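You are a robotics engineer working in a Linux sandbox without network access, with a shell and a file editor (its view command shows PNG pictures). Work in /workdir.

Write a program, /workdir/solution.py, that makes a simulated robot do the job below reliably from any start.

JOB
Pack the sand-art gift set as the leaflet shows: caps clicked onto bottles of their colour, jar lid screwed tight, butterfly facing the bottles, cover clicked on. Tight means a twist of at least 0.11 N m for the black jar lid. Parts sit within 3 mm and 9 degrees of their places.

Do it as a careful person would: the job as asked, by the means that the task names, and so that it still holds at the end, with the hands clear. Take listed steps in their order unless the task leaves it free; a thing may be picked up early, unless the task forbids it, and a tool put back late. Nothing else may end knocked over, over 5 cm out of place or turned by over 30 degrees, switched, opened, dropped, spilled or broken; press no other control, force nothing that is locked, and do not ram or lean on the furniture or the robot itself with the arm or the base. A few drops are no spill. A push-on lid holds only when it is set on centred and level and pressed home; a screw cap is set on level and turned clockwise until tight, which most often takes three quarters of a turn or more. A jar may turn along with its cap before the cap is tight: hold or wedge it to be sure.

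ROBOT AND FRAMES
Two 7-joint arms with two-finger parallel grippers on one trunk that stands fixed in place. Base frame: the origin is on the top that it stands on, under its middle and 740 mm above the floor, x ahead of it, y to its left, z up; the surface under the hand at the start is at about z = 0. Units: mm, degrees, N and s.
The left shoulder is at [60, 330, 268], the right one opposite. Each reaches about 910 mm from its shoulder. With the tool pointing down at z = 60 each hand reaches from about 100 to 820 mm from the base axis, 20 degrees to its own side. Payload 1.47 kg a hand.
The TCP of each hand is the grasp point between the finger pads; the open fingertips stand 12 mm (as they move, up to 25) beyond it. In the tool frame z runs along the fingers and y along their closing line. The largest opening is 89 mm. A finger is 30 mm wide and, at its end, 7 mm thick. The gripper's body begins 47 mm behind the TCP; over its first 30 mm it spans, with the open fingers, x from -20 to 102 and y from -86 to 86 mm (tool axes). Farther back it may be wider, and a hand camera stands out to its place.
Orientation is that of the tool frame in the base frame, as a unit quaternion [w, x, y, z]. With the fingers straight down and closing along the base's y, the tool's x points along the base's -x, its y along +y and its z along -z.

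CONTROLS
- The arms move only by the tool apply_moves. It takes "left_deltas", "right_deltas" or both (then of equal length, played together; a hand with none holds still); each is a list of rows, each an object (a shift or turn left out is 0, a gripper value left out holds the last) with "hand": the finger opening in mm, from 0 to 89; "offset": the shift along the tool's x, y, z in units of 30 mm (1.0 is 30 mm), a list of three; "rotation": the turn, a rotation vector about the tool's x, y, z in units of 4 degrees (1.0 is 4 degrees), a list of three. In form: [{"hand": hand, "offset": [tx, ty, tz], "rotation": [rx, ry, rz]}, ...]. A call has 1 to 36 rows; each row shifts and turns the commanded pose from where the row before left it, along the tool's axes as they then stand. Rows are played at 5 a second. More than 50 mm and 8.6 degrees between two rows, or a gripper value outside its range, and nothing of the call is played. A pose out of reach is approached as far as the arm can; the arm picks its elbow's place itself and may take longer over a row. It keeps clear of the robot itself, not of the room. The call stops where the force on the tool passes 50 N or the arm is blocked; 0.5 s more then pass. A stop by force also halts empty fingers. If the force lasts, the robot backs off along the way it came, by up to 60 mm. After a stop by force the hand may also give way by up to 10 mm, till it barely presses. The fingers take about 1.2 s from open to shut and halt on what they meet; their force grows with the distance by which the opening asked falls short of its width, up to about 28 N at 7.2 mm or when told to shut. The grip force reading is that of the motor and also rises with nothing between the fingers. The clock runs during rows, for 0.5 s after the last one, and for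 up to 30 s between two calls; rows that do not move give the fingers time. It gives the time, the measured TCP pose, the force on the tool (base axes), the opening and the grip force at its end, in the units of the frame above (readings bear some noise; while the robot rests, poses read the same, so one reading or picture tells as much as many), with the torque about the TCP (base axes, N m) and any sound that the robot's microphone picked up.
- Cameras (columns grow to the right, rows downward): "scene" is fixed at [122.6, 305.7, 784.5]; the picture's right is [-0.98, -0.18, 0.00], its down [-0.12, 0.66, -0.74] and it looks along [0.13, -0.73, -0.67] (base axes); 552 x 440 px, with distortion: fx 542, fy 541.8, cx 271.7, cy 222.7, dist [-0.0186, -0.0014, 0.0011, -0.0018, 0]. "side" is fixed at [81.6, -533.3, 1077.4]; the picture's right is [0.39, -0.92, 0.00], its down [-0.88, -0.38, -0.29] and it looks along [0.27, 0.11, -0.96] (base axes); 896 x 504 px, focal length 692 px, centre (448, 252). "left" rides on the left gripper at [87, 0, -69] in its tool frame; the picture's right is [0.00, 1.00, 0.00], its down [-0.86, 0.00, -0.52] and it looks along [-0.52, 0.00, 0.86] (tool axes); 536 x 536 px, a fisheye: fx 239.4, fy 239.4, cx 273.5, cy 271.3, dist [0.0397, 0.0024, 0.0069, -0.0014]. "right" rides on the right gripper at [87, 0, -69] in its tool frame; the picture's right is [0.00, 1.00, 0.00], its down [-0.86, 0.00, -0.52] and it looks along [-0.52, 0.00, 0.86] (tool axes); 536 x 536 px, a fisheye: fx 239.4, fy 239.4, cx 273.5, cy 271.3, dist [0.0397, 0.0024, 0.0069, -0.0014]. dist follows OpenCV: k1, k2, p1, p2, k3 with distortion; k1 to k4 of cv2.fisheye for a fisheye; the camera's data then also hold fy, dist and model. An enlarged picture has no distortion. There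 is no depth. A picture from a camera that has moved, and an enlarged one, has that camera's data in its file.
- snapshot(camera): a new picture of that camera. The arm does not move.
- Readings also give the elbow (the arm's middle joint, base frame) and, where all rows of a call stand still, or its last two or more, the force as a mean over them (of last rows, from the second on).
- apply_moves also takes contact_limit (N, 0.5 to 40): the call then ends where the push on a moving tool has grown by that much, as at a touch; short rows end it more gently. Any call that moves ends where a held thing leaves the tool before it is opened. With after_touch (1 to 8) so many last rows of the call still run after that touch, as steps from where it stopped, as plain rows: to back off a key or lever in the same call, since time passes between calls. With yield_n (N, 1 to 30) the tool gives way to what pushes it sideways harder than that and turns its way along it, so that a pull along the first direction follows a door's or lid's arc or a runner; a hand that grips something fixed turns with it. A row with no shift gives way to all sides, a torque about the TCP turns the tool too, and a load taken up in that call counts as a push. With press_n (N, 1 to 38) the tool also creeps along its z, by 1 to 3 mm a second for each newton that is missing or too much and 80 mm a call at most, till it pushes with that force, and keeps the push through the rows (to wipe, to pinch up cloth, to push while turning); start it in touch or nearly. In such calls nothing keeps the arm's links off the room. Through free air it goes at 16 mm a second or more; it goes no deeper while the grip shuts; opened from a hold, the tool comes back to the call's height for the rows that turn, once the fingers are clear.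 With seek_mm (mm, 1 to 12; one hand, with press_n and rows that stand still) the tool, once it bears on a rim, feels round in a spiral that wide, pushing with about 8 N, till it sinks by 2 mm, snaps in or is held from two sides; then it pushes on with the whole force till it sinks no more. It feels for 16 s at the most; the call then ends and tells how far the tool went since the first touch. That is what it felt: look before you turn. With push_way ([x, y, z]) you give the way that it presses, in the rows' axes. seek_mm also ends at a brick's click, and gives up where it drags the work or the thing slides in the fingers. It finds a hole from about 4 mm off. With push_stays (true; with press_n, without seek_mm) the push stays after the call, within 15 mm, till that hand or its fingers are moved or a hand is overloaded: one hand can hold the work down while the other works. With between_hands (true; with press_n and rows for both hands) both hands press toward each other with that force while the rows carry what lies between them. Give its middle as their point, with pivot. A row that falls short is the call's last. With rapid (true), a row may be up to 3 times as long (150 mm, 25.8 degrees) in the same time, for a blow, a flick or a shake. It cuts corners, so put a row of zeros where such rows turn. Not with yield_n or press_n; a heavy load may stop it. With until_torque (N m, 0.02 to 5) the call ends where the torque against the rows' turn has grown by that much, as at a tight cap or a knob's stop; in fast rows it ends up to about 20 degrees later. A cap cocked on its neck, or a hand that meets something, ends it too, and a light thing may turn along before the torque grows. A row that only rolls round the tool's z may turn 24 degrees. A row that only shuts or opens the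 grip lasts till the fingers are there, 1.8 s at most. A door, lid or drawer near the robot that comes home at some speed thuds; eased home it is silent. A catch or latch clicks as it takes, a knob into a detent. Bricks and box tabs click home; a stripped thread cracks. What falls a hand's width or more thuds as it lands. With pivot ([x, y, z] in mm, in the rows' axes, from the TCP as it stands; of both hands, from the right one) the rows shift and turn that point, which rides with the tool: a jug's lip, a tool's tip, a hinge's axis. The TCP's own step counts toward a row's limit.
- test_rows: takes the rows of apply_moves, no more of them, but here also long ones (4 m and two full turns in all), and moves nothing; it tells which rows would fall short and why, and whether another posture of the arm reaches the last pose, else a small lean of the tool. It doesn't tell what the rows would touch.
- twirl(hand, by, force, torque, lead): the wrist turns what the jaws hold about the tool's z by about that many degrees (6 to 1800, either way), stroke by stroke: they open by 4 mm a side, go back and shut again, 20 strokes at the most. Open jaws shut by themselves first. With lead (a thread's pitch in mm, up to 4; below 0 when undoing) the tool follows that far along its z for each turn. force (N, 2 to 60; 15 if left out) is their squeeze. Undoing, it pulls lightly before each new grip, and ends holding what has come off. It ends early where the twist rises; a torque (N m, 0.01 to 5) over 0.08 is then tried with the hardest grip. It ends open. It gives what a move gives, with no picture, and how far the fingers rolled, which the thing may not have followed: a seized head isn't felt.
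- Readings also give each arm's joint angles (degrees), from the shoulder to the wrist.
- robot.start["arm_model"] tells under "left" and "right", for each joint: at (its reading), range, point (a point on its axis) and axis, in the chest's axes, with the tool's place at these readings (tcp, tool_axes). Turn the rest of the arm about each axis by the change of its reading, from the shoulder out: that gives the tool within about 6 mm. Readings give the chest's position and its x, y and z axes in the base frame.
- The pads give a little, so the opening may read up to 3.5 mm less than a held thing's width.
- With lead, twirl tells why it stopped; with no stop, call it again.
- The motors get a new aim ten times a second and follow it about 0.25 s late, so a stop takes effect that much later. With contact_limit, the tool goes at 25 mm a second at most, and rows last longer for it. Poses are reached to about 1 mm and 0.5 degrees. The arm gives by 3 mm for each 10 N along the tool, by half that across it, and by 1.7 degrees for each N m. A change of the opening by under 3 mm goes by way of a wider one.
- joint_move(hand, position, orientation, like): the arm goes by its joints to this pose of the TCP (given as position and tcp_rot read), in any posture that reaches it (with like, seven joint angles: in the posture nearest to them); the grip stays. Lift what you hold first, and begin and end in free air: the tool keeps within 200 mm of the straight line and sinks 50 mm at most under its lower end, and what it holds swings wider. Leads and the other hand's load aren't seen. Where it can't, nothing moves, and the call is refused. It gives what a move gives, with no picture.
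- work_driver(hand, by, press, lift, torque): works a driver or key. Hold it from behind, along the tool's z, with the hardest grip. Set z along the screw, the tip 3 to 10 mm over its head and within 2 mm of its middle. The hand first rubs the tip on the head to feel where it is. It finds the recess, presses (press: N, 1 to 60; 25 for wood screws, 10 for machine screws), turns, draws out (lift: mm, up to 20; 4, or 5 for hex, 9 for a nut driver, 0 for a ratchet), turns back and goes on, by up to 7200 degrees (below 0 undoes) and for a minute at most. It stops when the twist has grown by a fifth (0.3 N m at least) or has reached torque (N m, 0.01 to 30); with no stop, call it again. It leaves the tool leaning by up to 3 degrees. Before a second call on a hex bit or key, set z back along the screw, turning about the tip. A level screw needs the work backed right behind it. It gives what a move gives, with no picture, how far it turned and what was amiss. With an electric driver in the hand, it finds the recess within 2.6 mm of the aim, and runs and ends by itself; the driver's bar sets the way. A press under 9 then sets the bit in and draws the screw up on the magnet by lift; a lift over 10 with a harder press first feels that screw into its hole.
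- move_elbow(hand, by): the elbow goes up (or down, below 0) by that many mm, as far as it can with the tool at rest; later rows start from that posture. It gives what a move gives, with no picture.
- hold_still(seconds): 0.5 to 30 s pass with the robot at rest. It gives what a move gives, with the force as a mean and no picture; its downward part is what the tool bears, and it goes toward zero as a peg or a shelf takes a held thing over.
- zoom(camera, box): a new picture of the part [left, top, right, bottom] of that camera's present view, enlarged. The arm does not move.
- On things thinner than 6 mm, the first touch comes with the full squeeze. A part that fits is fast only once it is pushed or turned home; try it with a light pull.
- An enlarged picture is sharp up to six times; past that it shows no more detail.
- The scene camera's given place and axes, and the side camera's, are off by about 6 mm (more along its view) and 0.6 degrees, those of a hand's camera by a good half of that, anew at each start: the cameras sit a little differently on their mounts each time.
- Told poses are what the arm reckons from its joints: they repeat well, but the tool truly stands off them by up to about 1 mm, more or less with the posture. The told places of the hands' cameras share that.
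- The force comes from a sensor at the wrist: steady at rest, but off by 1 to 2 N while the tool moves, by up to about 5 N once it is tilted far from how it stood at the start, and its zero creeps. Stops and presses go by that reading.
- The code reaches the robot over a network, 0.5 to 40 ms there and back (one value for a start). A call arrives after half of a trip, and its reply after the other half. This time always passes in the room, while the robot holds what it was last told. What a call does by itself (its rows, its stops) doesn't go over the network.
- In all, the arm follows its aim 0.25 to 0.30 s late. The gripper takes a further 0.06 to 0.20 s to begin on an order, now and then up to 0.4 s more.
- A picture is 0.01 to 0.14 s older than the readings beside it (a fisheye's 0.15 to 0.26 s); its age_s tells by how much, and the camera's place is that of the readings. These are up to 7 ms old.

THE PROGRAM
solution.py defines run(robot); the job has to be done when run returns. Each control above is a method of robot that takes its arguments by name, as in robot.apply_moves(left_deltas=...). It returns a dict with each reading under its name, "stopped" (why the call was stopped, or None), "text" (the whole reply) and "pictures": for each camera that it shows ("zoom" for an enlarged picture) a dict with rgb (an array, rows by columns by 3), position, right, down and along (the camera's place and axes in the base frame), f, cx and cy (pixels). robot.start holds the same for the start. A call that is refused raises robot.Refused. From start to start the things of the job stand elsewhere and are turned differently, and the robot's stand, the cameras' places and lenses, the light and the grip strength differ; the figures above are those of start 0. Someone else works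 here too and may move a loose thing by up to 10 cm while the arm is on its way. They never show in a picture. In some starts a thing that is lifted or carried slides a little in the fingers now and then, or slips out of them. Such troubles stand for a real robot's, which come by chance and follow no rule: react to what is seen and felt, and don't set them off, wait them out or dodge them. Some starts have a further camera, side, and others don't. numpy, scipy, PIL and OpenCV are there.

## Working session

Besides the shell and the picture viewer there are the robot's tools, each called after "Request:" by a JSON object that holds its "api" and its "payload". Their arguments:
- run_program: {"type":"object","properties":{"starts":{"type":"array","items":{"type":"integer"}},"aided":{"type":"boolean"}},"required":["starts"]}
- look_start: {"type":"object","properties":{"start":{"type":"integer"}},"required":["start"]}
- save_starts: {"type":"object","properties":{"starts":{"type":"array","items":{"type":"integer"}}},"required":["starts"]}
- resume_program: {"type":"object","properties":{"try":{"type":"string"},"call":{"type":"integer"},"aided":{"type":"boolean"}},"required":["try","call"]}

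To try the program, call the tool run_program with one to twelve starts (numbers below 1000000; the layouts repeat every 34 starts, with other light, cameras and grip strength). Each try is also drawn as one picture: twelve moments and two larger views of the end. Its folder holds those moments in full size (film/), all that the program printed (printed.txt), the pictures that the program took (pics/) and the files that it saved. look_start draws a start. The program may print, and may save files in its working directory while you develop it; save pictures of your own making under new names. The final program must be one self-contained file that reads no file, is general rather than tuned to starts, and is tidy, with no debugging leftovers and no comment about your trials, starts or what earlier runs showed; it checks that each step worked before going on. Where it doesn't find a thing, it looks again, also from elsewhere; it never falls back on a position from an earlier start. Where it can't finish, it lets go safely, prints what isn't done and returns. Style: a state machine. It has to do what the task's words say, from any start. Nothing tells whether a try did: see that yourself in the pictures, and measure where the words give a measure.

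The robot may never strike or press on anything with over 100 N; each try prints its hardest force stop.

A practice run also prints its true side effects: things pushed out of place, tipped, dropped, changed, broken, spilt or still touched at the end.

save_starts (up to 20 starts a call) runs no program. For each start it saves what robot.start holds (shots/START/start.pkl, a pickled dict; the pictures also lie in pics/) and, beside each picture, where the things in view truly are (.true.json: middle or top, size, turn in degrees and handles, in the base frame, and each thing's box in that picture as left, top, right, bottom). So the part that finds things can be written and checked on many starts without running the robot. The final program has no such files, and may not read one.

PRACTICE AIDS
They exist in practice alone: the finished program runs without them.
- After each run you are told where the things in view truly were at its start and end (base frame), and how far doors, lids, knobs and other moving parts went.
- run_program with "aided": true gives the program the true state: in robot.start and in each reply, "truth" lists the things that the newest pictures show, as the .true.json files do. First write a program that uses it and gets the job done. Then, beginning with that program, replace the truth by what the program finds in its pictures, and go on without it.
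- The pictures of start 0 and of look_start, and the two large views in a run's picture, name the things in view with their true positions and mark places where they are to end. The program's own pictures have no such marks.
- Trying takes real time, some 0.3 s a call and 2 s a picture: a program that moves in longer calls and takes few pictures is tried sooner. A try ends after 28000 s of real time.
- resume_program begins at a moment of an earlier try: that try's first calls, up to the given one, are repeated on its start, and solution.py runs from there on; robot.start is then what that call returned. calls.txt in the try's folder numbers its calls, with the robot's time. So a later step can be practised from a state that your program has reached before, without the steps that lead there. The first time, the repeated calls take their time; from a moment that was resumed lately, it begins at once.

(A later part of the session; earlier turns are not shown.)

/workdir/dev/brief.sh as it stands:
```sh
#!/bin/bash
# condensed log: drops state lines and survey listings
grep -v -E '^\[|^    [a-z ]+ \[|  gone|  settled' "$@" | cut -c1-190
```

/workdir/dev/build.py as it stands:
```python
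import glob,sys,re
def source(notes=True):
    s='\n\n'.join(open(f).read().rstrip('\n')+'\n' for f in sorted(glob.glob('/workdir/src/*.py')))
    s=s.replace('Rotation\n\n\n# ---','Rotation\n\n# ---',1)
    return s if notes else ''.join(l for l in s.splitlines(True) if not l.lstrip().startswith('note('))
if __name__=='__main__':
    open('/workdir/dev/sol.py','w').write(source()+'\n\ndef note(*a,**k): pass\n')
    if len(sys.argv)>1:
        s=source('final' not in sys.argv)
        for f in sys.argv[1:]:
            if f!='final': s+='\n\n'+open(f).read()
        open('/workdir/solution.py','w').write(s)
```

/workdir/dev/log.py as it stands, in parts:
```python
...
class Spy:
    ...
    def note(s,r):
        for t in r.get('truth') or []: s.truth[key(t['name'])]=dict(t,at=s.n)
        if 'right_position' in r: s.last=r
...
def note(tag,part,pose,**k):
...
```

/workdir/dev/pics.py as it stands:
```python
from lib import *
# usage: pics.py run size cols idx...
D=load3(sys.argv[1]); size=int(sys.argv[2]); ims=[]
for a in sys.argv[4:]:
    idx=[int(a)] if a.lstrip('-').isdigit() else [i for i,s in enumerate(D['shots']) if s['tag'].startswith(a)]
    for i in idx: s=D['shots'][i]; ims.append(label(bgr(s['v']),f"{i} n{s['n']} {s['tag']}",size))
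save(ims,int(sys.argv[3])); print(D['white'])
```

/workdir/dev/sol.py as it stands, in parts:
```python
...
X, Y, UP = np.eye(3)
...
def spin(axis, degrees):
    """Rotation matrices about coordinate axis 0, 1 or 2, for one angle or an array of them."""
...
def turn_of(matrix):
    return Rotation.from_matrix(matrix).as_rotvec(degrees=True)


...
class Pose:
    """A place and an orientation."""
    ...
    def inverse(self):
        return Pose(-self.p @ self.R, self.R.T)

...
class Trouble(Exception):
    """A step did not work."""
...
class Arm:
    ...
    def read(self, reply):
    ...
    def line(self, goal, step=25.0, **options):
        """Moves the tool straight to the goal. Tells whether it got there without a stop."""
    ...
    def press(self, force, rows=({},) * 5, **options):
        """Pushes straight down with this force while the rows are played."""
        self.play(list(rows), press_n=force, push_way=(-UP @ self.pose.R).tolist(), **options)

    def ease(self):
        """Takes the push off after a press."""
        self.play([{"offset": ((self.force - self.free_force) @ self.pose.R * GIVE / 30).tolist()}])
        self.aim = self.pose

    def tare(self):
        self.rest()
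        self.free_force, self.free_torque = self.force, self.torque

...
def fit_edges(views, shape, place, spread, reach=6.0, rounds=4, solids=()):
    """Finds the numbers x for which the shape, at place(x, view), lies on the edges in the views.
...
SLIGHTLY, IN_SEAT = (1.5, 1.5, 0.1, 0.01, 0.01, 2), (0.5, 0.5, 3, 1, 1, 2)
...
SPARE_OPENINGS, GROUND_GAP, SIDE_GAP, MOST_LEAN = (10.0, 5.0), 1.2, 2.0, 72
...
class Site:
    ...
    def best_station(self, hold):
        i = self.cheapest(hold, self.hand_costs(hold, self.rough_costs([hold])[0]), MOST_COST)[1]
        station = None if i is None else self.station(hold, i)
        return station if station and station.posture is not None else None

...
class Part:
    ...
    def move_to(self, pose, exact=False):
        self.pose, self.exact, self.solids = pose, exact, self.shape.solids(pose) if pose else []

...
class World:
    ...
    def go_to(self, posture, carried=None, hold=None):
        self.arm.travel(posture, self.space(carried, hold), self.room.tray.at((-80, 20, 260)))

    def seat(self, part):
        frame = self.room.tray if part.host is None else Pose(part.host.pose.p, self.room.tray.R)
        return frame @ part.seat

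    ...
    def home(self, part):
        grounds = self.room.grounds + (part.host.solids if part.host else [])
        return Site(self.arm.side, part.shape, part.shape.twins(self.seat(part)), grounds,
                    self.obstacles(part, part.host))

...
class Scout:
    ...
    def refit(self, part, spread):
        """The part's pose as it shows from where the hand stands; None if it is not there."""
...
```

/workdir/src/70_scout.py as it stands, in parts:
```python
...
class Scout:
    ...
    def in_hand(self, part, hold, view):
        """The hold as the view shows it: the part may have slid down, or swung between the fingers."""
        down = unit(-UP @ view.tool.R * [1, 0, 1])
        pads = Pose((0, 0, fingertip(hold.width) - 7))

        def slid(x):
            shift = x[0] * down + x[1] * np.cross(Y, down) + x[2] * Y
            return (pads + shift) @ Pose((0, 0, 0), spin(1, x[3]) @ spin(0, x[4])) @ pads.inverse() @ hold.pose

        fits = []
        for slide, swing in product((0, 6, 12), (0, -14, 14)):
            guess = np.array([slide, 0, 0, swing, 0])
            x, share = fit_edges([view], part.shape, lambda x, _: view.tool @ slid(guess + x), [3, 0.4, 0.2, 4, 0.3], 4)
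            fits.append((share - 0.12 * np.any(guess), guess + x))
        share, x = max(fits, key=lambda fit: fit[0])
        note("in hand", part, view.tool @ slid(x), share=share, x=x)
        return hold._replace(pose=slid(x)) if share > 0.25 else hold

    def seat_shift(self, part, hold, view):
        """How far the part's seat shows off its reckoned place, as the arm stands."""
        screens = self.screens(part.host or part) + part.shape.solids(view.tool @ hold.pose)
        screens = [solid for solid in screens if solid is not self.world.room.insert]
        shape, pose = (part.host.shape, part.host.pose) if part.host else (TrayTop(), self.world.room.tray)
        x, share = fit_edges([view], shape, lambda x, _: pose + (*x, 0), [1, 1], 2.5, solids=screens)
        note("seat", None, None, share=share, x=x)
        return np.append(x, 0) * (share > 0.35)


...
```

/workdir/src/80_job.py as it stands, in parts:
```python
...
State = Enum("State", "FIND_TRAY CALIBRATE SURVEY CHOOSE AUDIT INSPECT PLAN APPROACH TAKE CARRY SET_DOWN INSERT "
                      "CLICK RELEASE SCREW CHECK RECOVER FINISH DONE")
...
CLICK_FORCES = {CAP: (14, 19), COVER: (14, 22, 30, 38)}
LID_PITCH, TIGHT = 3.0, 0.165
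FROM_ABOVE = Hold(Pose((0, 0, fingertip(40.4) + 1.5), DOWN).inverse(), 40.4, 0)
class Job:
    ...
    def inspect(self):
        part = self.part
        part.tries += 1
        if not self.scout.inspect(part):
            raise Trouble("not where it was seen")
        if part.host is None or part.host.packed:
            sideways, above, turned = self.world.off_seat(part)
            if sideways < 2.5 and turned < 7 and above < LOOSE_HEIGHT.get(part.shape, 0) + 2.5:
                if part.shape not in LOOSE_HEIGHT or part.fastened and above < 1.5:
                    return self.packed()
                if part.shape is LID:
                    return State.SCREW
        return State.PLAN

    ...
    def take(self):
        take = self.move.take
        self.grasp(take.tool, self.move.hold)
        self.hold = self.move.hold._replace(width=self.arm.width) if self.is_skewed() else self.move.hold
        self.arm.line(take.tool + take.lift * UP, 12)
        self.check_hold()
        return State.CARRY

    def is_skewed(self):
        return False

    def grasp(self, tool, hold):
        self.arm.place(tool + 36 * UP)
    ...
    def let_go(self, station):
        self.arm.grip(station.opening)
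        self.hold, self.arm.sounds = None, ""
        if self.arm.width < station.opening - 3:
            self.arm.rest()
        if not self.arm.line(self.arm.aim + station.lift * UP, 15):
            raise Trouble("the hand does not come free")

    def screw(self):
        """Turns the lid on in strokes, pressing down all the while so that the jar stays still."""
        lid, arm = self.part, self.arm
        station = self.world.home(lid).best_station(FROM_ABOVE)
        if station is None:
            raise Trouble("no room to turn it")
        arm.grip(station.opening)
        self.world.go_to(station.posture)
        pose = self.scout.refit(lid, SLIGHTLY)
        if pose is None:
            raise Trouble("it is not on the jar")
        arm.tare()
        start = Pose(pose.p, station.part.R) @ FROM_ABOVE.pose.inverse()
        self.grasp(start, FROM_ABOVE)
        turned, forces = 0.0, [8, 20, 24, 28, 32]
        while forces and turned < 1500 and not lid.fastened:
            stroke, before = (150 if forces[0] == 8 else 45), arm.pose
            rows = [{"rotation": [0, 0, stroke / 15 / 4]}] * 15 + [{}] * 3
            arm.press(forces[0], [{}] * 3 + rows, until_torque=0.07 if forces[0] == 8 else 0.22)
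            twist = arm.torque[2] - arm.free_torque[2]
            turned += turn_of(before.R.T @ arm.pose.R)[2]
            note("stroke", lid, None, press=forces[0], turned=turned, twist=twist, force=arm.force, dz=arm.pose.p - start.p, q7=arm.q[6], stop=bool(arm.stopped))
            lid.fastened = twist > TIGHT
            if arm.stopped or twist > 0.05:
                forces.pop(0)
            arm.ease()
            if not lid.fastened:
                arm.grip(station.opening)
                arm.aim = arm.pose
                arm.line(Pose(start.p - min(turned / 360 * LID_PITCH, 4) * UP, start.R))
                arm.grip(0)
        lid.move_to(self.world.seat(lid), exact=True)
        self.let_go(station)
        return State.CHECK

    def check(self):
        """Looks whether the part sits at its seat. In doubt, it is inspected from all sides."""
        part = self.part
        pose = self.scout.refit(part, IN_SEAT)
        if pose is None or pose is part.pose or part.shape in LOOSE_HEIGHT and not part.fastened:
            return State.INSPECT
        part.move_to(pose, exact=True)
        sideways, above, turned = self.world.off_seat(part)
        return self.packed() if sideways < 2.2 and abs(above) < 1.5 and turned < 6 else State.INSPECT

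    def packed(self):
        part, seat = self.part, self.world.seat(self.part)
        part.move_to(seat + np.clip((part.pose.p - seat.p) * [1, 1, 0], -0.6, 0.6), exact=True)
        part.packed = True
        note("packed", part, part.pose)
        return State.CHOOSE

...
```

Request:
{"api": "resume_program", "payload": {"try": "025_start5", "call": 547, "aided": true}}

```text
start 5: the program ran to its end; ended at 710 s after 54 calls; force stops 0; side effects: gift jar lid is still touched; picture: runs/027_start5/film.png
truly, at the start (base frame, mm): red sand bottle middle [303.0, -351.0, 39.0], turned 93.0 degrees; yellow sand bottle middle [272.0, -305.0, 39.0], turned 102.0 degrees; green sand bottle middle [462.0, -369.0, 39.0], turned 28.0 degrees; blue sand bottle middle [401.0, -503.0, 39.0], turned -167.0 degrees; pink sand bottle middle [457.0, -507.0, 39.0], turned -14.0 degrees; glitter jar middle [561.0, -463.0, 21.0], turned -13.0 degrees; orange funnel middle [209.0, 7.0, 34.0], turned 143.0 degrees; stick tube middle [190.0, -438.0, 34.0], turned -144.0 degrees; teal brush middle [271.0, -225.0, 47.0], turned -90.0 degrees; butterfly card pack middle [271.0, 45.0, 51.0], turned -90.0 degrees; red nozzle cap middle [311.0, -245.0, 25.0], turned 80.0 degrees; yellow nozzle cap middle [330.0, -494.0, 25.0], turned 111.0 degrees; green nozzle cap middle [212.0, -173.0, 25.0], turned -76.0 degrees; blue nozzle cap middle [512.0, -459.0, 25.0], turned 10.0 degrees; pink nozzle cap middle [178.0, -387.0, 13.0], turned -86.0 degrees; black jar lid middle [214.0, -505.0, 18.0], turned -88.0 degrees
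truly, at the end (base frame, mm): red sand bottle middle [437.0, -136.0, 45.0], turned 136.0 degrees; yellow sand bottle middle [438.0, -175.0, 45.0], turned 150.0 degrees; green sand bottle middle [438.0, -213.0, 45.0], turned 106.0 degrees; blue sand bottle middle [438.0, -251.0, 45.0], turned -170.0 degrees; pink sand bottle middle [438.0, -288.0, 45.0], turned 14.0 degrees; glitter jar middle [378.0, -142.0, 39.0], turned -131.0 degrees; orange funnel middle [209.0, 7.0, 34.0], turned 143.0 degrees; stick tube middle [190.0, -438.0, 34.0], turned -144.0 degrees; teal brush middle [271.0, -225.0, 47.0], turned -90.0 degrees; butterfly card pack middle [271.0, 45.0, 51.0], turned -90.0 degrees; red nozzle cap middle [437.0, -136.0, 75.0], turned 1.0 degrees; yellow nozzle cap middle [438.0, -175.0, 75.0], turned -84.0 degrees; green nozzle cap middle [438.0, -213.0, 75.0], turned -22.0 degrees; blue nozzle cap middle [438.0, -251.0, 75.0], turned 96.0 degrees; pink nozzle cap middle [438.0, -288.0, 75.0], turned -10.0 degrees; black jar lid middle [378.0, -142.0, 58.0], turned 35.0 degrees
press 15 until 0.08 d[ 1.   0.6 -0.4] q7 1.8 F[-0.9, -0.9, 1.6] Tz 0.01 w39.6 STOP jar -91.0 lid-jar 184.0 [52.0, 65.0]
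press 15 until 0.11 d[ 0.9  0.4 -0.2] q7 3.3 F[-0.5, -0.6, 1.3] Tz 0.01 w40.0 STOP jar -92.0 lid-jar 182.0 [52.0, 65.0]
press 15 until 0.14 d[ 1.1  1.  -1.2] q7 13.0 F[-0.7, -0.4, 1.5] Tz 0.0 w40.0 STOP jar -101.0 lid-jar 179.0 [52.0, 65.0]
press 19 until 0.14 d[ 0.9  0.8 -2. ] q7 1.0 F[-0.5, -0.9, 1.5] Tz 0.0 w39.6 STOP jar -102.0 lid-jar 179.0 [52.0, 65.0]
press 19 until 0.17 d[ 1.2  0.8 -2.3] q7 3.8 F[-0.1, -0.9, 0.3] Tz 0.0 w39.6 STOP jar -99.0 lid-jar 172.0 [52.0, 65.0]
press 19 until 0.2 d[ 0.9  1.1 -1.7] q7 9.8 F[-0.8, -0.6, 1.9] Tz 0.0 w39.6 STOP jar -103.0 lid-jar 168.0 [52.0, 65.0]
press 24 until 0.2 d[  3.    1.9 -10.3] q7 14.4 F[0.1, 0.2, -0.2] Tz 0.0 w39.6 STOP jar -103.0 lid-jar 166.0 [52.0, 65.0]
press 24 until 0.24 d[  4.7   2.1 -18.5] q7 30.5 F[-1.3, -0.8, 1.8] Tz 0.0 w39.1 STOP jar -114.0 lid-jar 166.0 [52.0, 64.0]
press 28 until 0.28 d[  4.7   2.2 -18.4] q7 17.2 F[-2.2, -0.8, 2.9] Tz 0.0 w39.1 STOP jar -131.0 lid-jar 166.0 [52.0, 64.0]
```

```bash
cd /workdir && python3 - <<'EOF'
def sub(path, old, new, count=1):
    s=open(path).read()
    assert old in s, (path, old)
    open(path,'w').write(s.replace(old,new,count))
f='src/80_job.py'
s=open(f).read()
a=s.index('    def screw(self):'); b=s.index('    def check(self):')
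s=s[:a]+'''    def screw(self):
        """Turns the lid on in strokes. The hand presses down all the while, so that the jar stays still."""
        lid, arm = self.part, self.arm
        station = self.world.home(lid).best_station(FROM_ABOVE)
        if station is None:
            raise Trouble("no room to turn it")
        arm.grip(station.opening)
        self.world.go_to(station.posture)
        pose = self.scout.refit(lid, SLIGHTLY)
        if pose is None:
            raise Trouble("it is not on the jar")
        arm.tare()
        grip = Pose(pose.p, station.part.R) @ FROM_ABOVE.pose.inverse()
        self.grasp(grip, FROM_ABOVE)
        lowest = self.world.seat(lid).p[2] - pose.p[2]
        for strokes in range(6):
            if self.stroke(grip + max(-1.2 * strokes, lowest) * UP, 10, 0.07, 10):
                break
        force = 19
        for twist in TIGHTENING_TWISTS:
            lid.fastened = self.stroke(grip + lowest * UP, force, twist, 4)
            if lid.fastened:
                break
            force += 2 if arm.pose.p[2] > grip.p[2] + lowest - 5 else -3
        lid.move_to(self.world.seat(lid), exact=True)
        self.let_go(station)
        return State.CHECK

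    def stroke(self, grip, force, twist, speed):
        """Takes the lid anew and turns it. Tells whether the twist was reached, with the fingers still on it."""
        arm = self.arm
        if np.linalg.norm(turn_of(grip.R.T @ arm.pose.R)) + np.linalg.norm(grip.p - arm.pose.p) > 2:
            arm.grip(FROM_ABOVE.width + SPARE_OPENINGS[0])
            arm.aim = arm.pose
            arm.line(grip)
            arm.grip(0)
        arm.press(force, [{}] * 3 + [{"rotation": [0, 0, speed / 4]}] * 15, until_torque=twist)
        reached = "torque" in str(arm.stopped) and arm.pose.p[2] > grip.p[2] - 13
        note("stroke", None, None, press=force, until=twist, turned=turn_of(grip.R.T @ arm.pose.R)[2], twist=arm.torque[2], force=arm.force, dz=arm.pose.p - grip.p, q7=arm.q[6], reached=reached)
        arm.ease()
        return reached

'''+s[b:]
s=s.replace('LID_PITCH, TIGHT = 3.0, 0.165','TIGHTENING_TWISTS = (0.19, 0.19, 0.19, 0.17, 0.16, 0.15, 0.14)')
s=s.replace('''        part, seat = self.part, self.world.seat(self.part)
        part.move_to(seat + np.clip((part.pose.p - seat.p) * [1, 1, 0], -0.6, 0.6), exact=True)
''','''        part = self.part
        part.move_to(self.world.seat(part), exact=True)
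''')
s=s.replace('''        self.hold = self.move.hold._replace(width=self.arm.width) if self.is_skewed() else self.move.hold
''','''        self.hold = self.move.hold
''').replace('''    def is_skewed(self):
        return False

''','')
open(f,'w').write(s)
EOF
python3 dev/build.py dev/log.py
```

```text
(no output)
```

Request:
{"api": "run_program", "payload": {"starts": [2,5,8], "aided": true}}

```text
start 2: the program ran to its end; ended at 935 s after 776 calls; force stops 0; side effects: none; picture: runs/028_start2/film.png
truly, at the start (base frame, mm): red sand bottle middle [533.0, -540.0, 27.0], turned 55.0 degrees; yellow sand bottle middle [540.0, -632.0, 27.0], turned -104.0 degrees; green sand bottle middle [162.0, -518.0, 27.0], turned -130.0 degrees; blue sand bottle middle [310.0, -477.0, 39.0], turned -160.0 degrees; pink sand bottle middle [190.0, -587.0, 27.0], turned -46.0 degrees; glitter jar middle [475.0, -476.0, 33.0], turned 113.0 degrees; orange funnel middle [221.0, -410.0, 34.0], turned 15.0 degrees; stick tube middle [300.0, -209.0, 46.0], turned -156.0 degrees; teal brush middle [271.0, -325.0, 47.0], turned -90.0 degrees; butterfly card pack middle [271.0, -55.0, 51.0], turned -90.0 degrees; red nozzle cap middle [477.0, -623.0, 25.0], turned 78.0 degrees; yellow nozzle cap middle [278.0, -425.0, 25.0], turned 112.0 degrees; green nozzle cap middle [295.0, -373.0, 25.0], turned 4.0 degrees; blue nozzle cap middle [402.0, -498.0, 25.0], turned -166.0 degrees; pink nozzle cap middle [225.0, -298.0, 25.0], turned -87.0 degrees; black jar lid middle [422.0, -575.0, 18.0], turned 56.0 degrees
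truly, at the end (base frame, mm): red sand bottle middle [438.0, -238.0, 45.0], turned -176.0 degrees; yellow sand bottle middle [438.0, -277.0, 45.0], turned 80.0 degrees; green sand bottle middle [437.0, -313.0, 45.0], turned -141.0 degrees; blue sand bottle middle [438.0, -352.0, 45.0], turned -62.0 degrees; pink sand bottle middle [437.0, -390.0, 45.0], turned -159.0 degrees; glitter jar middle [378.0, -243.0, 39.0], turned 101.0 degrees; orange funnel middle [376.0, -304.0, 42.0], turned -47.0 degrees; stick tube middle [377.0, -351.0, 52.0], turned 98.0 degrees; teal brush middle [377.0, -391.0, 53.0], turned -144.0 degrees; butterfly card pack middle [472.0, -314.0, 57.0], turned -90.0 degrees; red nozzle cap middle [438.0, -238.0, 75.0], turned -91.0 degrees; yellow nozzle cap middle [438.0, -277.0, 75.0], turned -121.0 degrees; green nozzle cap middle [437.0, -313.0, 75.0], turned -51.0 degrees; blue nozzle cap middle [438.0, -352.0, 75.0], turned -92.0 degrees; pink nozzle cap middle [437.0, -390.0, 75.0], turned -17.0 degrees; black jar lid middle [378.0, -243.0, 58.0], turned 150.0 degrees
INSPECT, pink bottle: not where it was seen
The gift set is packed.

start 5: the program ran to its end; ended at 884 s after 739 calls; force stops 0; side effects: none; picture: runs/028_start5/film.png
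truly, at the start (base frame, mm): red sand bottle middle [303.0, -351.0, 39.0], turned 93.0 degrees; yellow sand bottle middle [272.0, -305.0, 39.0], turned 102.0 degrees; green sand bottle middle [462.0, -369.0, 39.0], turned 28.0 degrees; blue sand bottle middle [401.0, -503.0, 39.0], turned -167.0 degrees; pink sand bottle middle [457.0, -507.0, 39.0], turned -14.0 degrees; glitter jar middle [561.0, -463.0, 21.0], turned -13.0 degrees; orange funnel middle [209.0, 7.0, 34.0], turned 143.0 degrees; stick tube middle [190.0, -438.0, 34.0], turned -144.0 degrees; teal brush middle [271.0, -225.0, 47.0], turned -90.0 degrees; butterfly card pack middle [271.0, 45.0, 51.0], turned -90.0 degrees; red nozzle cap middle [311.0, -245.0, 25.0], turned 80.0 degrees; yellow nozzle cap middle [330.0, -494.0, 25.0], turned 111.0 degrees; green nozzle cap middle [212.0, -173.0, 25.0], turned -76.0 degrees; blue nozzle cap middle [512.0, -459.0, 25.0], turned 10.0 degrees; pink nozzle cap middle [178.0, -387.0, 13.0], turned -86.0 degrees; black jar lid middle [214.0, -505.0, 18.0], turned -88.0 degrees
truly, at the end (base frame, mm): red sand bottle middle [436.0, -137.0, 45.0], turned 144.0 degrees; yellow sand bottle middle [437.0, -174.0, 45.0], turned 159.0 degrees; green sand bottle middle [437.0, -213.0, 45.0], turned 122.0 degrees; blue sand bottle middle [437.0, -251.0, 45.0], turned -175.0 degrees; pink sand bottle middle [437.0, -288.0, 45.0], turned -4.0 degrees; glitter jar middle [378.0, -141.0, 39.0], turned 147.0 degrees; orange funnel middle [377.0, -203.0, 42.0], turned 173.0 degrees; stick tube middle [377.0, -251.0, 52.0], turned -31.0 degrees; teal brush middle [378.0, -290.0, 53.0], turned -46.0 degrees; butterfly card pack middle [474.0, -212.0, 57.0],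 turned -90.0 degrees; red nozzle cap middle [437.0, -137.0, 75.0], turned 5.0 degrees; yellow nozzle cap middle [437.0, -174.0, 75.0], turned -86.0 degrees; green nozzle cap middle [437.0, -213.0, 75.0], turned -23.0 degrees; blue nozzle cap middle [437.0, -251.0, 75.0], turned 120.0 degrees; pink nozzle cap middle [437.0, -288.0, 75.0], turned -10.0 degrees; black jar lid middle [378.0, -141.0, 58.0], turned -25.0 degrees
The gift set is packed.

start 8: the program ran to its end; ended at 957 s after 788 calls; force stops 0; side effects: none; picture: runs/028_start8/film.png
truly, at the start (base frame, mm): red sand bottle middle [301.0, -264.0, 39.0], turned 65.0 degrees; yellow sand bottle middle [429.0, -531.0, 39.0], turned -122.0 degrees; green sand bottle middle [509.0, -399.0, 39.0], turned 12.0 degrees; blue sand bottle middle [250.0, -323.0, 39.0], turned 153.0 degrees; pink sand bottle middle [190.0, -386.0, 27.0], turned -138.0 degrees; glitter jar middle [429.0, -435.0, 33.0], turned 18.0 degrees; orange funnel middle [176.0, -97.0, 22.0], turned -5.0 degrees; stick tube middle [256.0, -276.0, 46.0], turned 124.0 degrees; teal brush middle [271.0, -225.0, 47.0], turned -90.0 degrees; butterfly card pack middle [271.0, 45.0, 51.0], turned -90.0 degrees; red nozzle cap middle [382.0, -501.0, 25.0], turned -173.0 degrees; yellow nozzle cap middle [179.0, -334.0, 13.0], turned -174.0 degrees; green nozzle cap middle [273.0, -401.0, 25.0], turned -117.0 degrees; blue nozzle cap middle [188.0, -469.0, 13.0], turned 74.0 degrees; pink nozzle cap middle [268.0, -511.0, 25.0], turned 76.0 degrees; black jar lid middle [364.0, -410.0, 18.0], turned 125.0 degrees
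truly, at the end (base frame, mm): red sand bottle middle [437.0, -137.0, 45.0], turned 115.0 degrees; yellow sand bottle middle [437.0, -175.0, 45.0], turned 122.0 degrees; green sand bottle middle [437.0, -214.0, 45.0], turned 118.0 degrees; blue sand bottle middle [437.0, -251.0, 45.0], turned -155.0 degrees; pink sand bottle middle [437.0, -289.0, 45.0], turned -70.0 degrees; glitter jar middle [377.0, -143.0, 39.0], turned 52.0 degrees; orange funnel middle [375.0, -203.0, 42.0], turned -96.0 degrees; stick tube middle [376.0, -252.0, 52.0], turned -154.0 degrees; teal brush middle [377.0, -291.0, 53.0], turned -46.0 degrees; butterfly card pack middle [473.0, -213.0, 57.0], turned -90.0 degrees; red nozzle cap middle [437.0, -137.0, 75.0], turned -148.0 degrees; yellow nozzle cap middle [437.0, -175.0, 75.0], turned -80.0 degrees; green nozzle cap middle [437.0, -214.0, 75.0], turned -23.0 degrees; blue nozzle cap middle [437.0, -251.0, 75.0], turned 174.0 degrees; pink nozzle cap middle [437.0, -289.0, 75.0], turned -76.0 degrees; black jar lid middle [377.0, -143.0, 58.0], turned 2.0 degrees
INSERT, tube: it does not go in
The tube has slid in the fingers.
The gift set is packed.
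```

View /workdir/runs/028_start8/film.png

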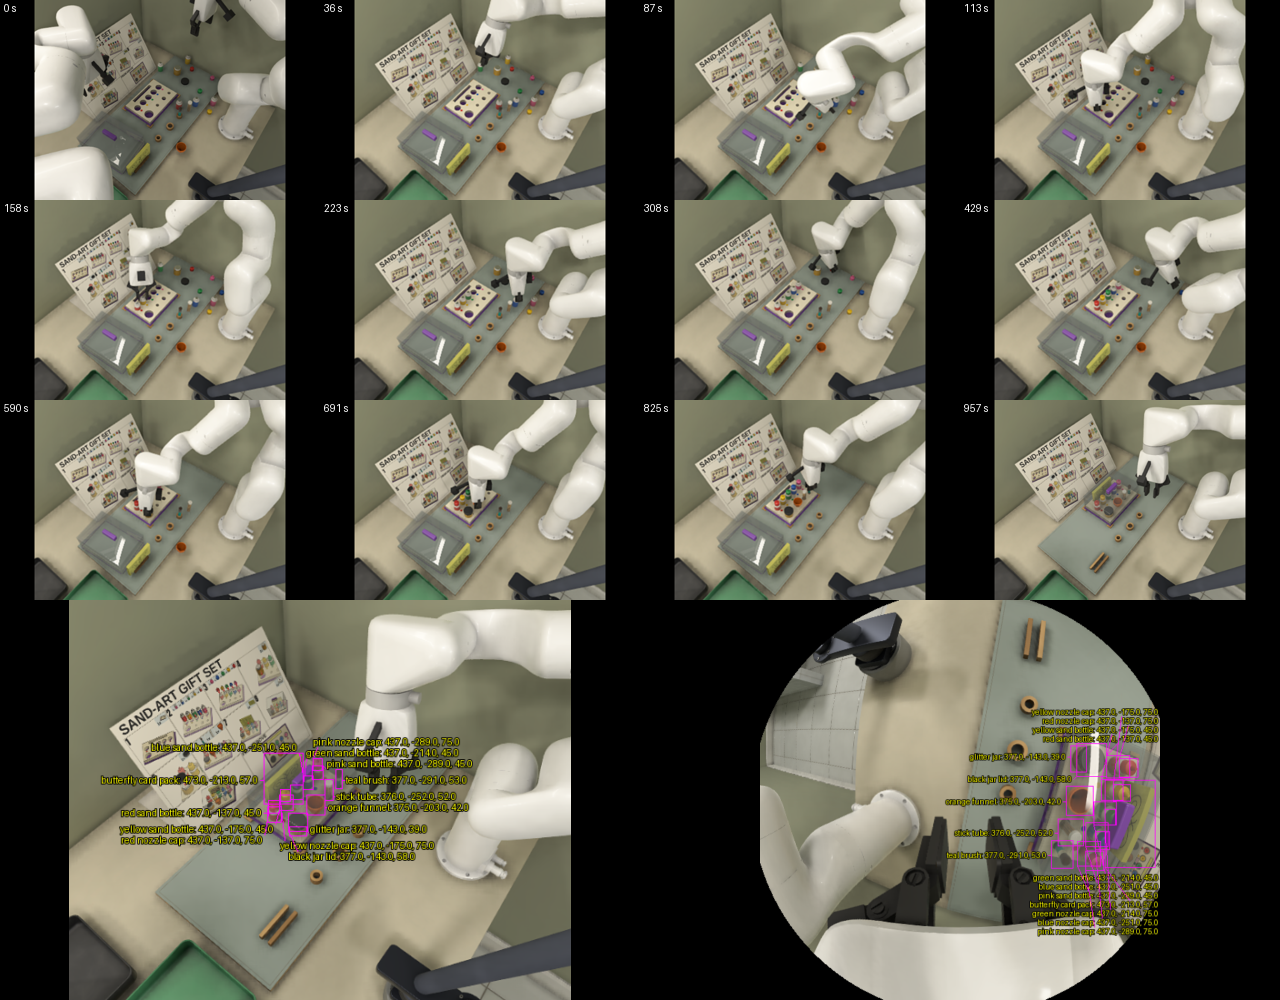

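```bash
cd /workdir && for r in 2 5 8; do echo "== $r"; grep -E 'stroke' runs/028_start$r/log.txt | cut -c1-170; sed -n '/INSPECT card/,$p' runs/028_start$r/log.txt | dev/brief.sh; done; sed -n '/INSPECT tube/,/CHOOSE tube/p' runs/028_start8/log.txt | head -40 | cut -c1-200;  grep -B6 'pink bottle: not' runs/028_start2/log.txt | cut -c1-200
```

```text
== 2
  stroke press=10 until=0.07 turned=149.66 twist=0.02 force=[-3.3  0.1 10.8] dz=[ 1.19  0.95 -1.63] q7=176.20 reached=False
  stroke press=10 until=0.07 turned=150.46 twist=0.02 force=[-2.9  0.  10.7] dz=[ 0.99  0.45 -0.93] q7=176.20 reached=False
  stroke press=10 until=0.07 turned=149.54 twist=0.02 force=[-7.   1.9 10.6] dz=[ 0.39  0.05 -1.53] q7=175.90 reached=False
  stroke press=10 until=0.07 turned=75.94 twist=-0.01 force=[-0.6  0.2  1.3] dz=[ 0.19  0.35 -1.43] q7=110.40 reached=True
  stroke press=19 until=0.19 turned=35.41 twist=0.00 force=[-0.3  0.2  1. ] dz=[ 1.19  0.85 -3.38] q7=73.10 reached=True
  inspect err[ 1.1  0.3 -1.1] tilt 0/0 edges=0.51 paint=0.99
  plan move=c39 h0 w12 p0 t0/0 r16/12 lift50/60 open22 seat doubtful=None
  refit err[ 0.2  0.9 -0.9] tilt 0/0 edges=0.91 paint=0.96 shift=[-0.74  0.56 -0.01]
  grasp err[ 0.2  0.9 -0.9] tilt 0/0 width=11.90 wanted=12.00 force=[-0.3  0.1  0.4]
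  in hand err[-0.1  0.5 -0.6] tilt 1/0 share=0.90 x=[0.45 0.46 0.12 0.5  0.42]
  in hand err[ 0.4  0.1 -0.3] tilt 0/1 share=0.93 x=[-0.63  0.04  0.03 -0.24 -0.34]
  seat share=0.45 x=[ 0.67 -0.54]
  insert err[ 0.5  0.5 -0.3] tilt 0/1 short=0.33 force=[-0.2  0.2  1.7] sounds=
  refit err[ 0.6  0.9 -1.2] tilt 0/0 edges=0.95 paint=0.97 shift=[ 0.1  -0.23 -0.56]
  packed err[ 0.5  1.1 -0.7] tilt 0/0 
  inspect [419.2 -66.7  12.3] tilt 1 edges=0.86 paint=0.98
  plan move=c35 h0 w16 p0 t0/0 r27/8 lift40/100 open26 seat doubtful=None
  refit [421.7 -66.8  12.1] tilt 0 edges=0.92 paint=0.95 shift=[-0.13 -0.29  0.03]
  grasp [421.7 -66.8  12.1] tilt 0 width=15.90 wanted=16.00 force=[-0.9 -0.7  1.5]
  in hand [ 417.4 -309.5  118.3] tilt 2 share=0.85 x=[-0.1   0.2   0.09  1.64  0.01]
  in hand [ 416.6 -304.1   40. ] tilt 5 share=0.87 x=[ 0.8   0.22  0.03  4.44 -0.  ]
  seat share=0.00 x=[0. 0.]
  insert [ 416.8 -310.7   19.1] tilt 1 short=1.26 force=[ 0.6  1.2 -4.7] sounds=
    !! heard snap in apply_moves
  click [ 417.9 -311.6   17.2] tilt 1 force=[-5.  -0.9  8.6] sounds=snap
  refit [ 416.6 -311.8   19.5] tilt 1 edges=0.88 paint=0.94 shift=[ 0.88 -0.06  1.65]
  inspect [ 416.7 -314.2   18.4] tilt 1 edges=0.68 paint=0.92
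  packed [ 416.5 -312.9   17.8] tilt 0 
>>> The gift set is packed.
== 5
  stroke press=10 until=0.07 turned=149.90 twist=0.01 force=[-4.  -1.1 11.5] dz=[ 0.86  0.95 -0.59] q7=148.60 reached=False
  stroke press=10 until=0.07 turned=149.84 twist=0.01 force=[-2.1  0.6 10.1] dz=[ 1.06  0.95 -1.79] q7=148.90 reached=False
  stroke press=10 until=0.07 turned=150.00 twist=0.03 force=[-3.8 -3.9  9. ] dz=[ 0.16 -0.15 -1.29] q7=149.50 reached=False
  stroke press=10 until=0.07 turned=78.67 twist=0.00 force=[-0.4 -0.6  0.8] dz=[0.46 0.45 0.31] q7=78.70 reached=True
  stroke press=19 until=0.19 turned=40.91 twist=0.00 force=[-0.5 -1.   1.8] dz=[ 1.86  1.25 -4.74] q7=41.30 reached=True
  inspect err[ 0.9 -0.  -0.3] tilt 1/0 edges=0.63 paint=0.99
  plan move=c48 h5 w12 p10 t10/10 r16/14 lift50/60 open22 seat doubtful=None
  refit err[ 0.4 -0.8 -0.3] tilt 0/0 edges=0.96 paint=0.97 shift=[-0.19 -0.69 -0.01]
  grasp err[ 0.4 -0.8 -0.3] tilt 0/0 width=12.00 wanted=12.00 force=[ 0.   0.1 -0.2]
  in hand err[ 0.2 -1.3 -1.1] tilt 1/0 share=0.86 x=[ 1.69 -0.27 -0.02  0.6  -0.19]
  in hand err[ 0.3 -0.6 -1.4] tilt 0/0 share=0.92 x=[ 1.13  0.02 -0.06 -0.14 -0.09]
  seat share=0.74 x=[0.77 0.47]
  insert err[-0.3 -0.7 -1.5] tilt 0/0 short=-1.98 force=[-0.3  0.   3.3] sounds=
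  refit err[-0.  -0.8 -2.1] tilt 0/0 edges=0.99 paint=0.97 shift=[ 1.46  0.37 -1.63]
  inspect err[-0.1  0.  -0.9] tilt 0/0 edges=0.89 paint=0.98
  packed err[-1.5 -1.2 -0.5] tilt 0/0 
  inspect [418.7  34.2  12.6] tilt 2 edges=0.75 paint=0.96
  plan move=c22 h0 w16 p0 t0/0 r14/7 lift40/100 open26 seat doubtful=None
  refit [421.4  32.8  12.3] tilt 0 edges=0.91 paint=0.94 shift=[-0.32 -0.03  0.03]
  grasp [421.4  32.8  12.3] tilt 0 width=16.10 wanted=16.00 force=[0.  0.  0.1]
  in hand [ 416.4 -209.6  118. ] tilt 2 share=0.86 x=[ 0.06  0.24  0.03  1.84 -0.  ]
  in hand [ 416.7 -212.    41.2] tilt 1 share=0.87 x=[-0.2   0.17  0.    0.51 -0.01]
  seat share=0.00 x=[0. 0.]
  insert [ 416.9 -212.8   37.9] tilt 0 short=19.95 force=[-0.3  0.1  0.3] sounds=
    !! heard snap in apply_moves
    !! apply_moves stopped: stopped in row 5 (right hand): it sank and bears again, or is held from two sides; the commanded pose is now the measured one
  seek [ 417.2 -210.1   18.7] tilt 1 short=0.65 text=stopped in row 5 (right hand): it sank and bears again, or is held from two sides; the commanded pose is now the measured one
  click [ 417.4 -210.1   18.7] tilt 1 force=[-7.3 -2.7 13.9] sounds=snap
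  refit [ 416.8 -213.7   19. ] tilt 1 edges=0.93 paint=0.95 shift=[0.56 0.63 0.96]
  packed [ 416.5 -213.2   18. ] tilt 0 
>>> The gift set is packed.
== 8
  stroke press=10 until=0.07 turned=150.10 twist=0.03 force=[-3.4 -2.1  8.8] dz=[ 0.65 -0.21 -0.85] q7=149.00 reached=False
  stroke press=10 until=0.07 turned=149.59 twist=0.02 force=[-4.1  0.2 10.4] dz=[ 1.25  0.79 -1.65] q7=148.70 reached=False
  stroke press=10 until=0.07 turned=149.90 twist=0.02 force=[-3.  -0.4  9.7] dz=[ 0.55  0.49 -1.15] q7=149.50 reached=False
  stroke press=10 until=0.07 turned=78.01 twist=0.00 force=[-0.6  0.1  1.6] dz=[ 0.15  0.59 -1.75] q7=77.80 reached=True
  stroke press=19 until=0.19 turned=12.86 twist=-0.01 force=[-1.7 -0.5  3.2] dz=[ 1.25  0.09 -1.12] q7=12.40 reached=True
  inspect err[-0.1  0.6 -0.7] tilt 0/0 edges=0.78 paint=0.99
  plan move=c50 h0 w12 p0 t0/0 r14/10 lift100/60 open22 seat doubtful=cover
  inspect cover err[ 0.1 -0.2 -0.4] tilt 1/0 (old) edges=0.73 paint=0.95
  plan move=c49 h0 w12 p0 t0/0 r14/10 lift100/60 open22 seat doubtful=None
  refit err[ 0.1  0.2 -0.5] tilt 0/0 edges=0.96 paint=0.97 shift=[ 0.25 -0.32 -0.04]
  grasp err[ 0.1  0.2 -0.5] tilt 0/0 width=12.00 wanted=12.00 force=[-0.1  0.   0.9]
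  in hand err[-0.1  0.1 -1.4] tilt 0/0 share=0.92 x=[ 0.94  0.02  0.08 -0.09 -0.02]
  in hand err[-0.2 -0.  -1.1] tilt 0/0 share=0.95 x=[ 0.09 -0.01  0.04  0.07 -0.04]
  seat share=0.63 x=[-0.18 -0.31]
  insert err[ 0.3  0.1 -1.6] tilt 0/0 short=-1.13 force=[-0.2  0.2  1.4] sounds=
  refit err[ 0.4 -0.  -1.7] tilt 0/0 edges=0.95 paint=0.97 shift=[ 0.35 -0.49 -1.32]
  packed err[ 0.   0.5 -0.4] tilt 0/0 
  inspect err[-0.2 -0.2 -0.2] tilt 1/0 edges=0.73 paint=0.95
  plan move=c22 h0 w16 p0 t0/0 r15/7 lift40/100 open26 seat doubtful=None
  refit err[ 0.2  0.6 -0.2] tilt 0/0 edges=0.92 paint=0.94 shift=[0.45 0.02 0.04]
  grasp err[ 0.2  0.6 -0.2] tilt 0/0 width=16.00 wanted=16.00 force=[0.5 0.8 0.5]
  in hand err[0.6 1.9 0.5] tilt 1/0 share=0.86 x=[-1.1   0.09 -0.01  1.3   0.  ]
  in hand err[  0.4   1.  -77. ] tilt 0/0 (old) share=0.88 x=[-0.08  0.09 -0.01  0.38  0.01]
  seat share=0.00 x=[0. 0.]
  insert err[  0.2   0.2 -80.9] tilt 0/0 (old) short=19.52 force=[-0.3  0.   0.7] sounds=
    !! heard snap in apply_moves
    !! apply_moves stopped: stopped in row 5 (right hand): it sank and bears again, or is held from two sides; the commanded pose is now the measured one
  seek err[ -0.3   1.4 -99.4] tilt 1/0 (old) short=1.02 text=stopped in row 5 (right hand): it sank and bears again, or is held from two sides; the commanded pose is now the measured one
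  click err[ -0.    1.7 -99.4] tilt 1/0 (old) force=[-7.6 -2.6 13.8] sounds=snap
  refit err[ -0.6   0.1 -98.9] tilt 1/0 (old) edges=0.93 paint=0.95 shift=[-0.05  0.03  1.47]
  packed err[   0.     0.4 -100.4] tilt 0/0 (old) 
>>> The gift set is packed.
[574 p112 t696 cpu68] INSPECT tube
  inspect err[ 0.4  0.3 -0.3] tilt 0/0 edges=0.53 paint=0.44
  settled err[ 0.5  0.4 -0. ] tilt 0/0 
[580 p114 t701 cpu69] PLAN tube
  plan move=c35 h2 w18 p0 t0/0 r24/8 lift60/60 open28 seat doubtful=None
[580 p114 t701 cpu70] APPROACH tube
  refit err[ 0.6  0.3 -0. ] tilt 0/0 edges=0.61 paint=0.43 shift=[ 0.12 -0.09 -0.01]
  gone shares={'brush': 0.6}
[585 p116 t706 cpu70] TAKE tube
  grasp err[ 0.6  0.3 -0. ] tilt 0/0 width=18.00 wanted=18 force=[-0.6 -0.1  0.7]
[592 p116 t716 cpu70] CARRY tube
  in hand err[-0.  -0.2  0.6] tilt 0/0 share=0.77 x=[-0.31  0.01 -0.02  0.22  0.04]
[596 p117 t719 cpu71] INSERT tube
  in hand err[ 0.1 -0.1 -1.4] tilt 14/0 share=0.67 x=[ 1.56  0.04  0.26 13.87 -0.29]
  seat share=0.99 x=[0.93 0.85]
  insert err[ 0.3 -0.7 -1.3] tilt 0/14 short=13.66 force=[-0.2  1.   1.2] sounds=
    !! apply_moves stopped: stopped in row 5 (right hand): it sank and bears again, or is held from two sides; the commanded pose is now the measured one
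  seek err[ 0.2 -0.3 -1.3] tilt 1/15 short=3.66 text=stopped in row 5 (right hand): it sank and bears again, or is held from two sides; the commanded pose is now the measured one
>>> INSERT, tube: it does not go in
[606 p118 t745 cpu71] RECOVER tube
[607 p118 t747 cpu71] CARRY tube
  in hand err[-0.8  0.6  1.8] tilt 16/14 share=0.29 x=[ -3.    -0.01  -0.01 -15.79   0.  ]
>>> The tube has slid in the fingers.
[610 p119 t750 cpu71] CARRY tube
  in hand err[-0.9 -0.3  1.3] tilt 1/1 share=0.27 x=[ 0.34 -0.   -0.   -0.84 -0.01]
[613 p120 t753 cpu71] SET_DOWN tube
[616 p120 t758 cpu71] RELEASE tube
[618 p120 t760 cpu71] CHOOSE tube
[618 p120 t760 cpu71] INSPECT tube
  inspect err[-0.4  0.3 -0.6] tilt 0/0 edges=0.65 paint=0.44
  settled err[-0.3  0.4 -0.1] tilt 0/0 
[624 p122 t767 cpu72] PLAN tube
  plan move=c19 h2 w18 p0 t0/0 r8/8 lift60/60 open28 seat doubtful=None
[624 p122 t767 cpu72] APPROACH tube
  refit err[-0.   0.1 -0.1] tilt 0/0 edges=0.64 paint=0.39 shift=[ 0.25 -0.27 -0.01]
  gone shares={'brush': 0.87}
[629 p124 t771 cpu73] TAKE tube
  grasp err[-0.   0.1 -0.1] tilt 0/0 width=18.00 wanted=18 force=[ 0.  -0.1  1. ]
[636 p124 t780 cpu73] CARRY tube
  in hand err[0.4 0.3 4.6] tilt 1/0 share=0.53 x=[-3.71 -0.02  0.05 -0.99 -0.05]
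[198 p43 t248 cpu28] CHECK blue bottle
  refit err[ 0.3  0.2 -0.1] tilt 0/0 edges=0.90 paint=0.46 shift=[0.81 0.06 0.6 ]
  packed err[-0.5  0.1 -0.7] tilt 0/0 
[200 p44 t249 cpu28] CHOOSE blue bottle
[200 p44 t249 cpu28] INSPECT pink bottle
  inspect err[ 34.6 274.6 -10.6] tilt 44/0 edges=0.09 paint=-0.55
>>> INSPECT, pink bottle: not where it was seen
```

```bash
cd /workdir && grep -E '  seat|calibrated' runs/028_start2/log.txt | tr '\n' ';' | sed 's/seat share=//g'; echo; cd dev && python3 pics.py 028_start8 330 4 'CARRY tube' 'INSERT tube' 'CARRY cover' 'INSERT cover' 'CHECK cover' 'INSERT card' 'INSERT brush' 'INSERT funnel'
```

```text
  calibrated [ 416.49 -312.86   -0.17] [ 0.    0.   -0.02] share=0.71 error=[-3.76  0.67 -0.17  0.   -0.16  0.14];  0.97 x=[-0.4  -0.17];  1.00 x=[-0.45 -0.11];  0.97 x=[-0.4 -0.2];  0.99 x=[ 0.14 -0.11];  0.91 x=[-0.23 -0.12];  0.80 x=[ 0.06 -0.04];  0.83 x=[ 0.61 -0.33];  0.79 x=[-0.51 -0.67];  0.82 x=[ 1.24 -0.46];  0.80 x=[ 0.21 -0.87];  0.98 x=[ 0.37 -0.64];  0.87 x=[ 0.55 -1.16];  0.97 x=[ 0.53 -0.6 ];  0.86 x=[ 0.58 -0.81];  0.84 x=[ 0.77 -0.61];  0.45 x=[ 0.67 -0.54];  0.00 x=[0. 0.];
[132.01 130.17 117.41]
```

View /workdir/view/a.png

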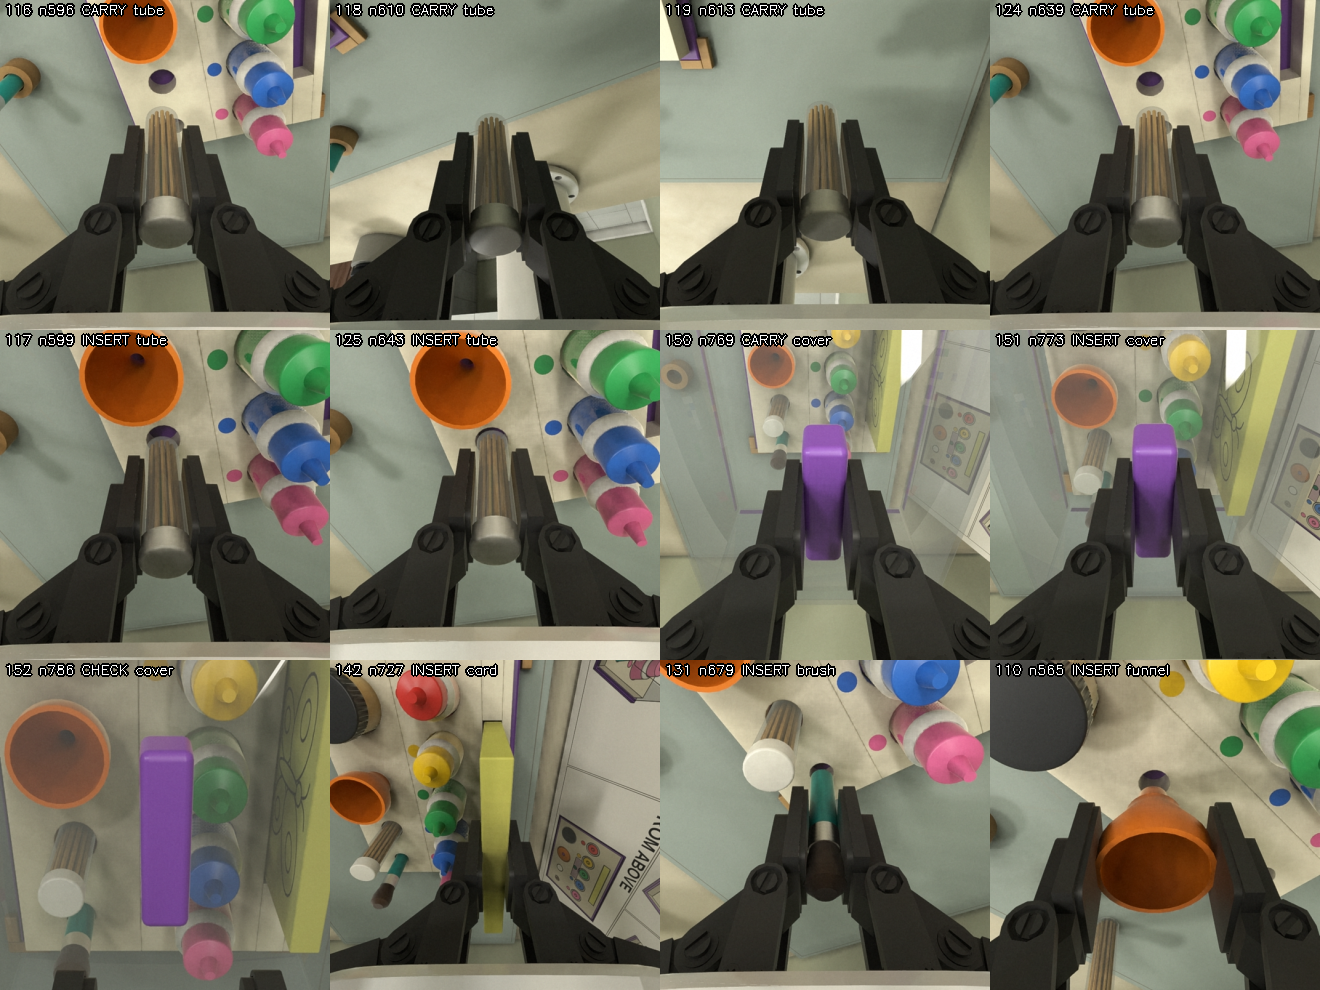

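```bash
cd /workdir && python3 - <<'EOF'
def sub(path, old, new, count=1):
    s=open(path).read()
    assert old in s, (path, old)
    open(path,'w').write(s.replace(old,new,count))
f='src/70_scout.py'
s=open(f).read()
a=s.index('        fits = []\n        for slide, swing'); b=s.index('    def seat_shift')
s=s[:a]+'''        def fit(guess, spread, reach):
            x, share = fit_edges([view], part.shape, lambda x, _: view.tool @ slid(guess + x), spread, reach)
            return share, guess + x

        unmoved = fit(np.zeros(5), [0.4, 0.4, 0.2, 0.4, 0.3], 1.8)[0]
        share, x = max((fit(np.array([slide, 0, 0, swing, 0]), [3, 0.4, 0.2, 3, 0.3], 4)
                        for slide, swing in product((0, 6, 12), (0, -14, 14))),
                       key=lambda found: found[0] - 0.01 * abs(found[1][3]))
        note("in hand", part, view.tool @ hold.pose, unmoved=unmoved, share=share, x=x)
        return hold._replace(pose=slid(x)) if share - 0.01 * abs(x[3]) > unmoved + 0.15 else hold

'''+s[b:]
open(f,'w').write(s)
f='src/80_job.py'
sub(f,'''        grip = Pose(pose.p, station.part.R) @ FROM_ABOVE.pose.inverse()
''','''        grip = Pose(pose.p, spin(2, arm.q[6] + 75) @ station.part.R) @ FROM_ABOVE.pose.inverse()
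''')
EOF
python3 dev/build.py dev/log.py
```

```text
(no output)
```

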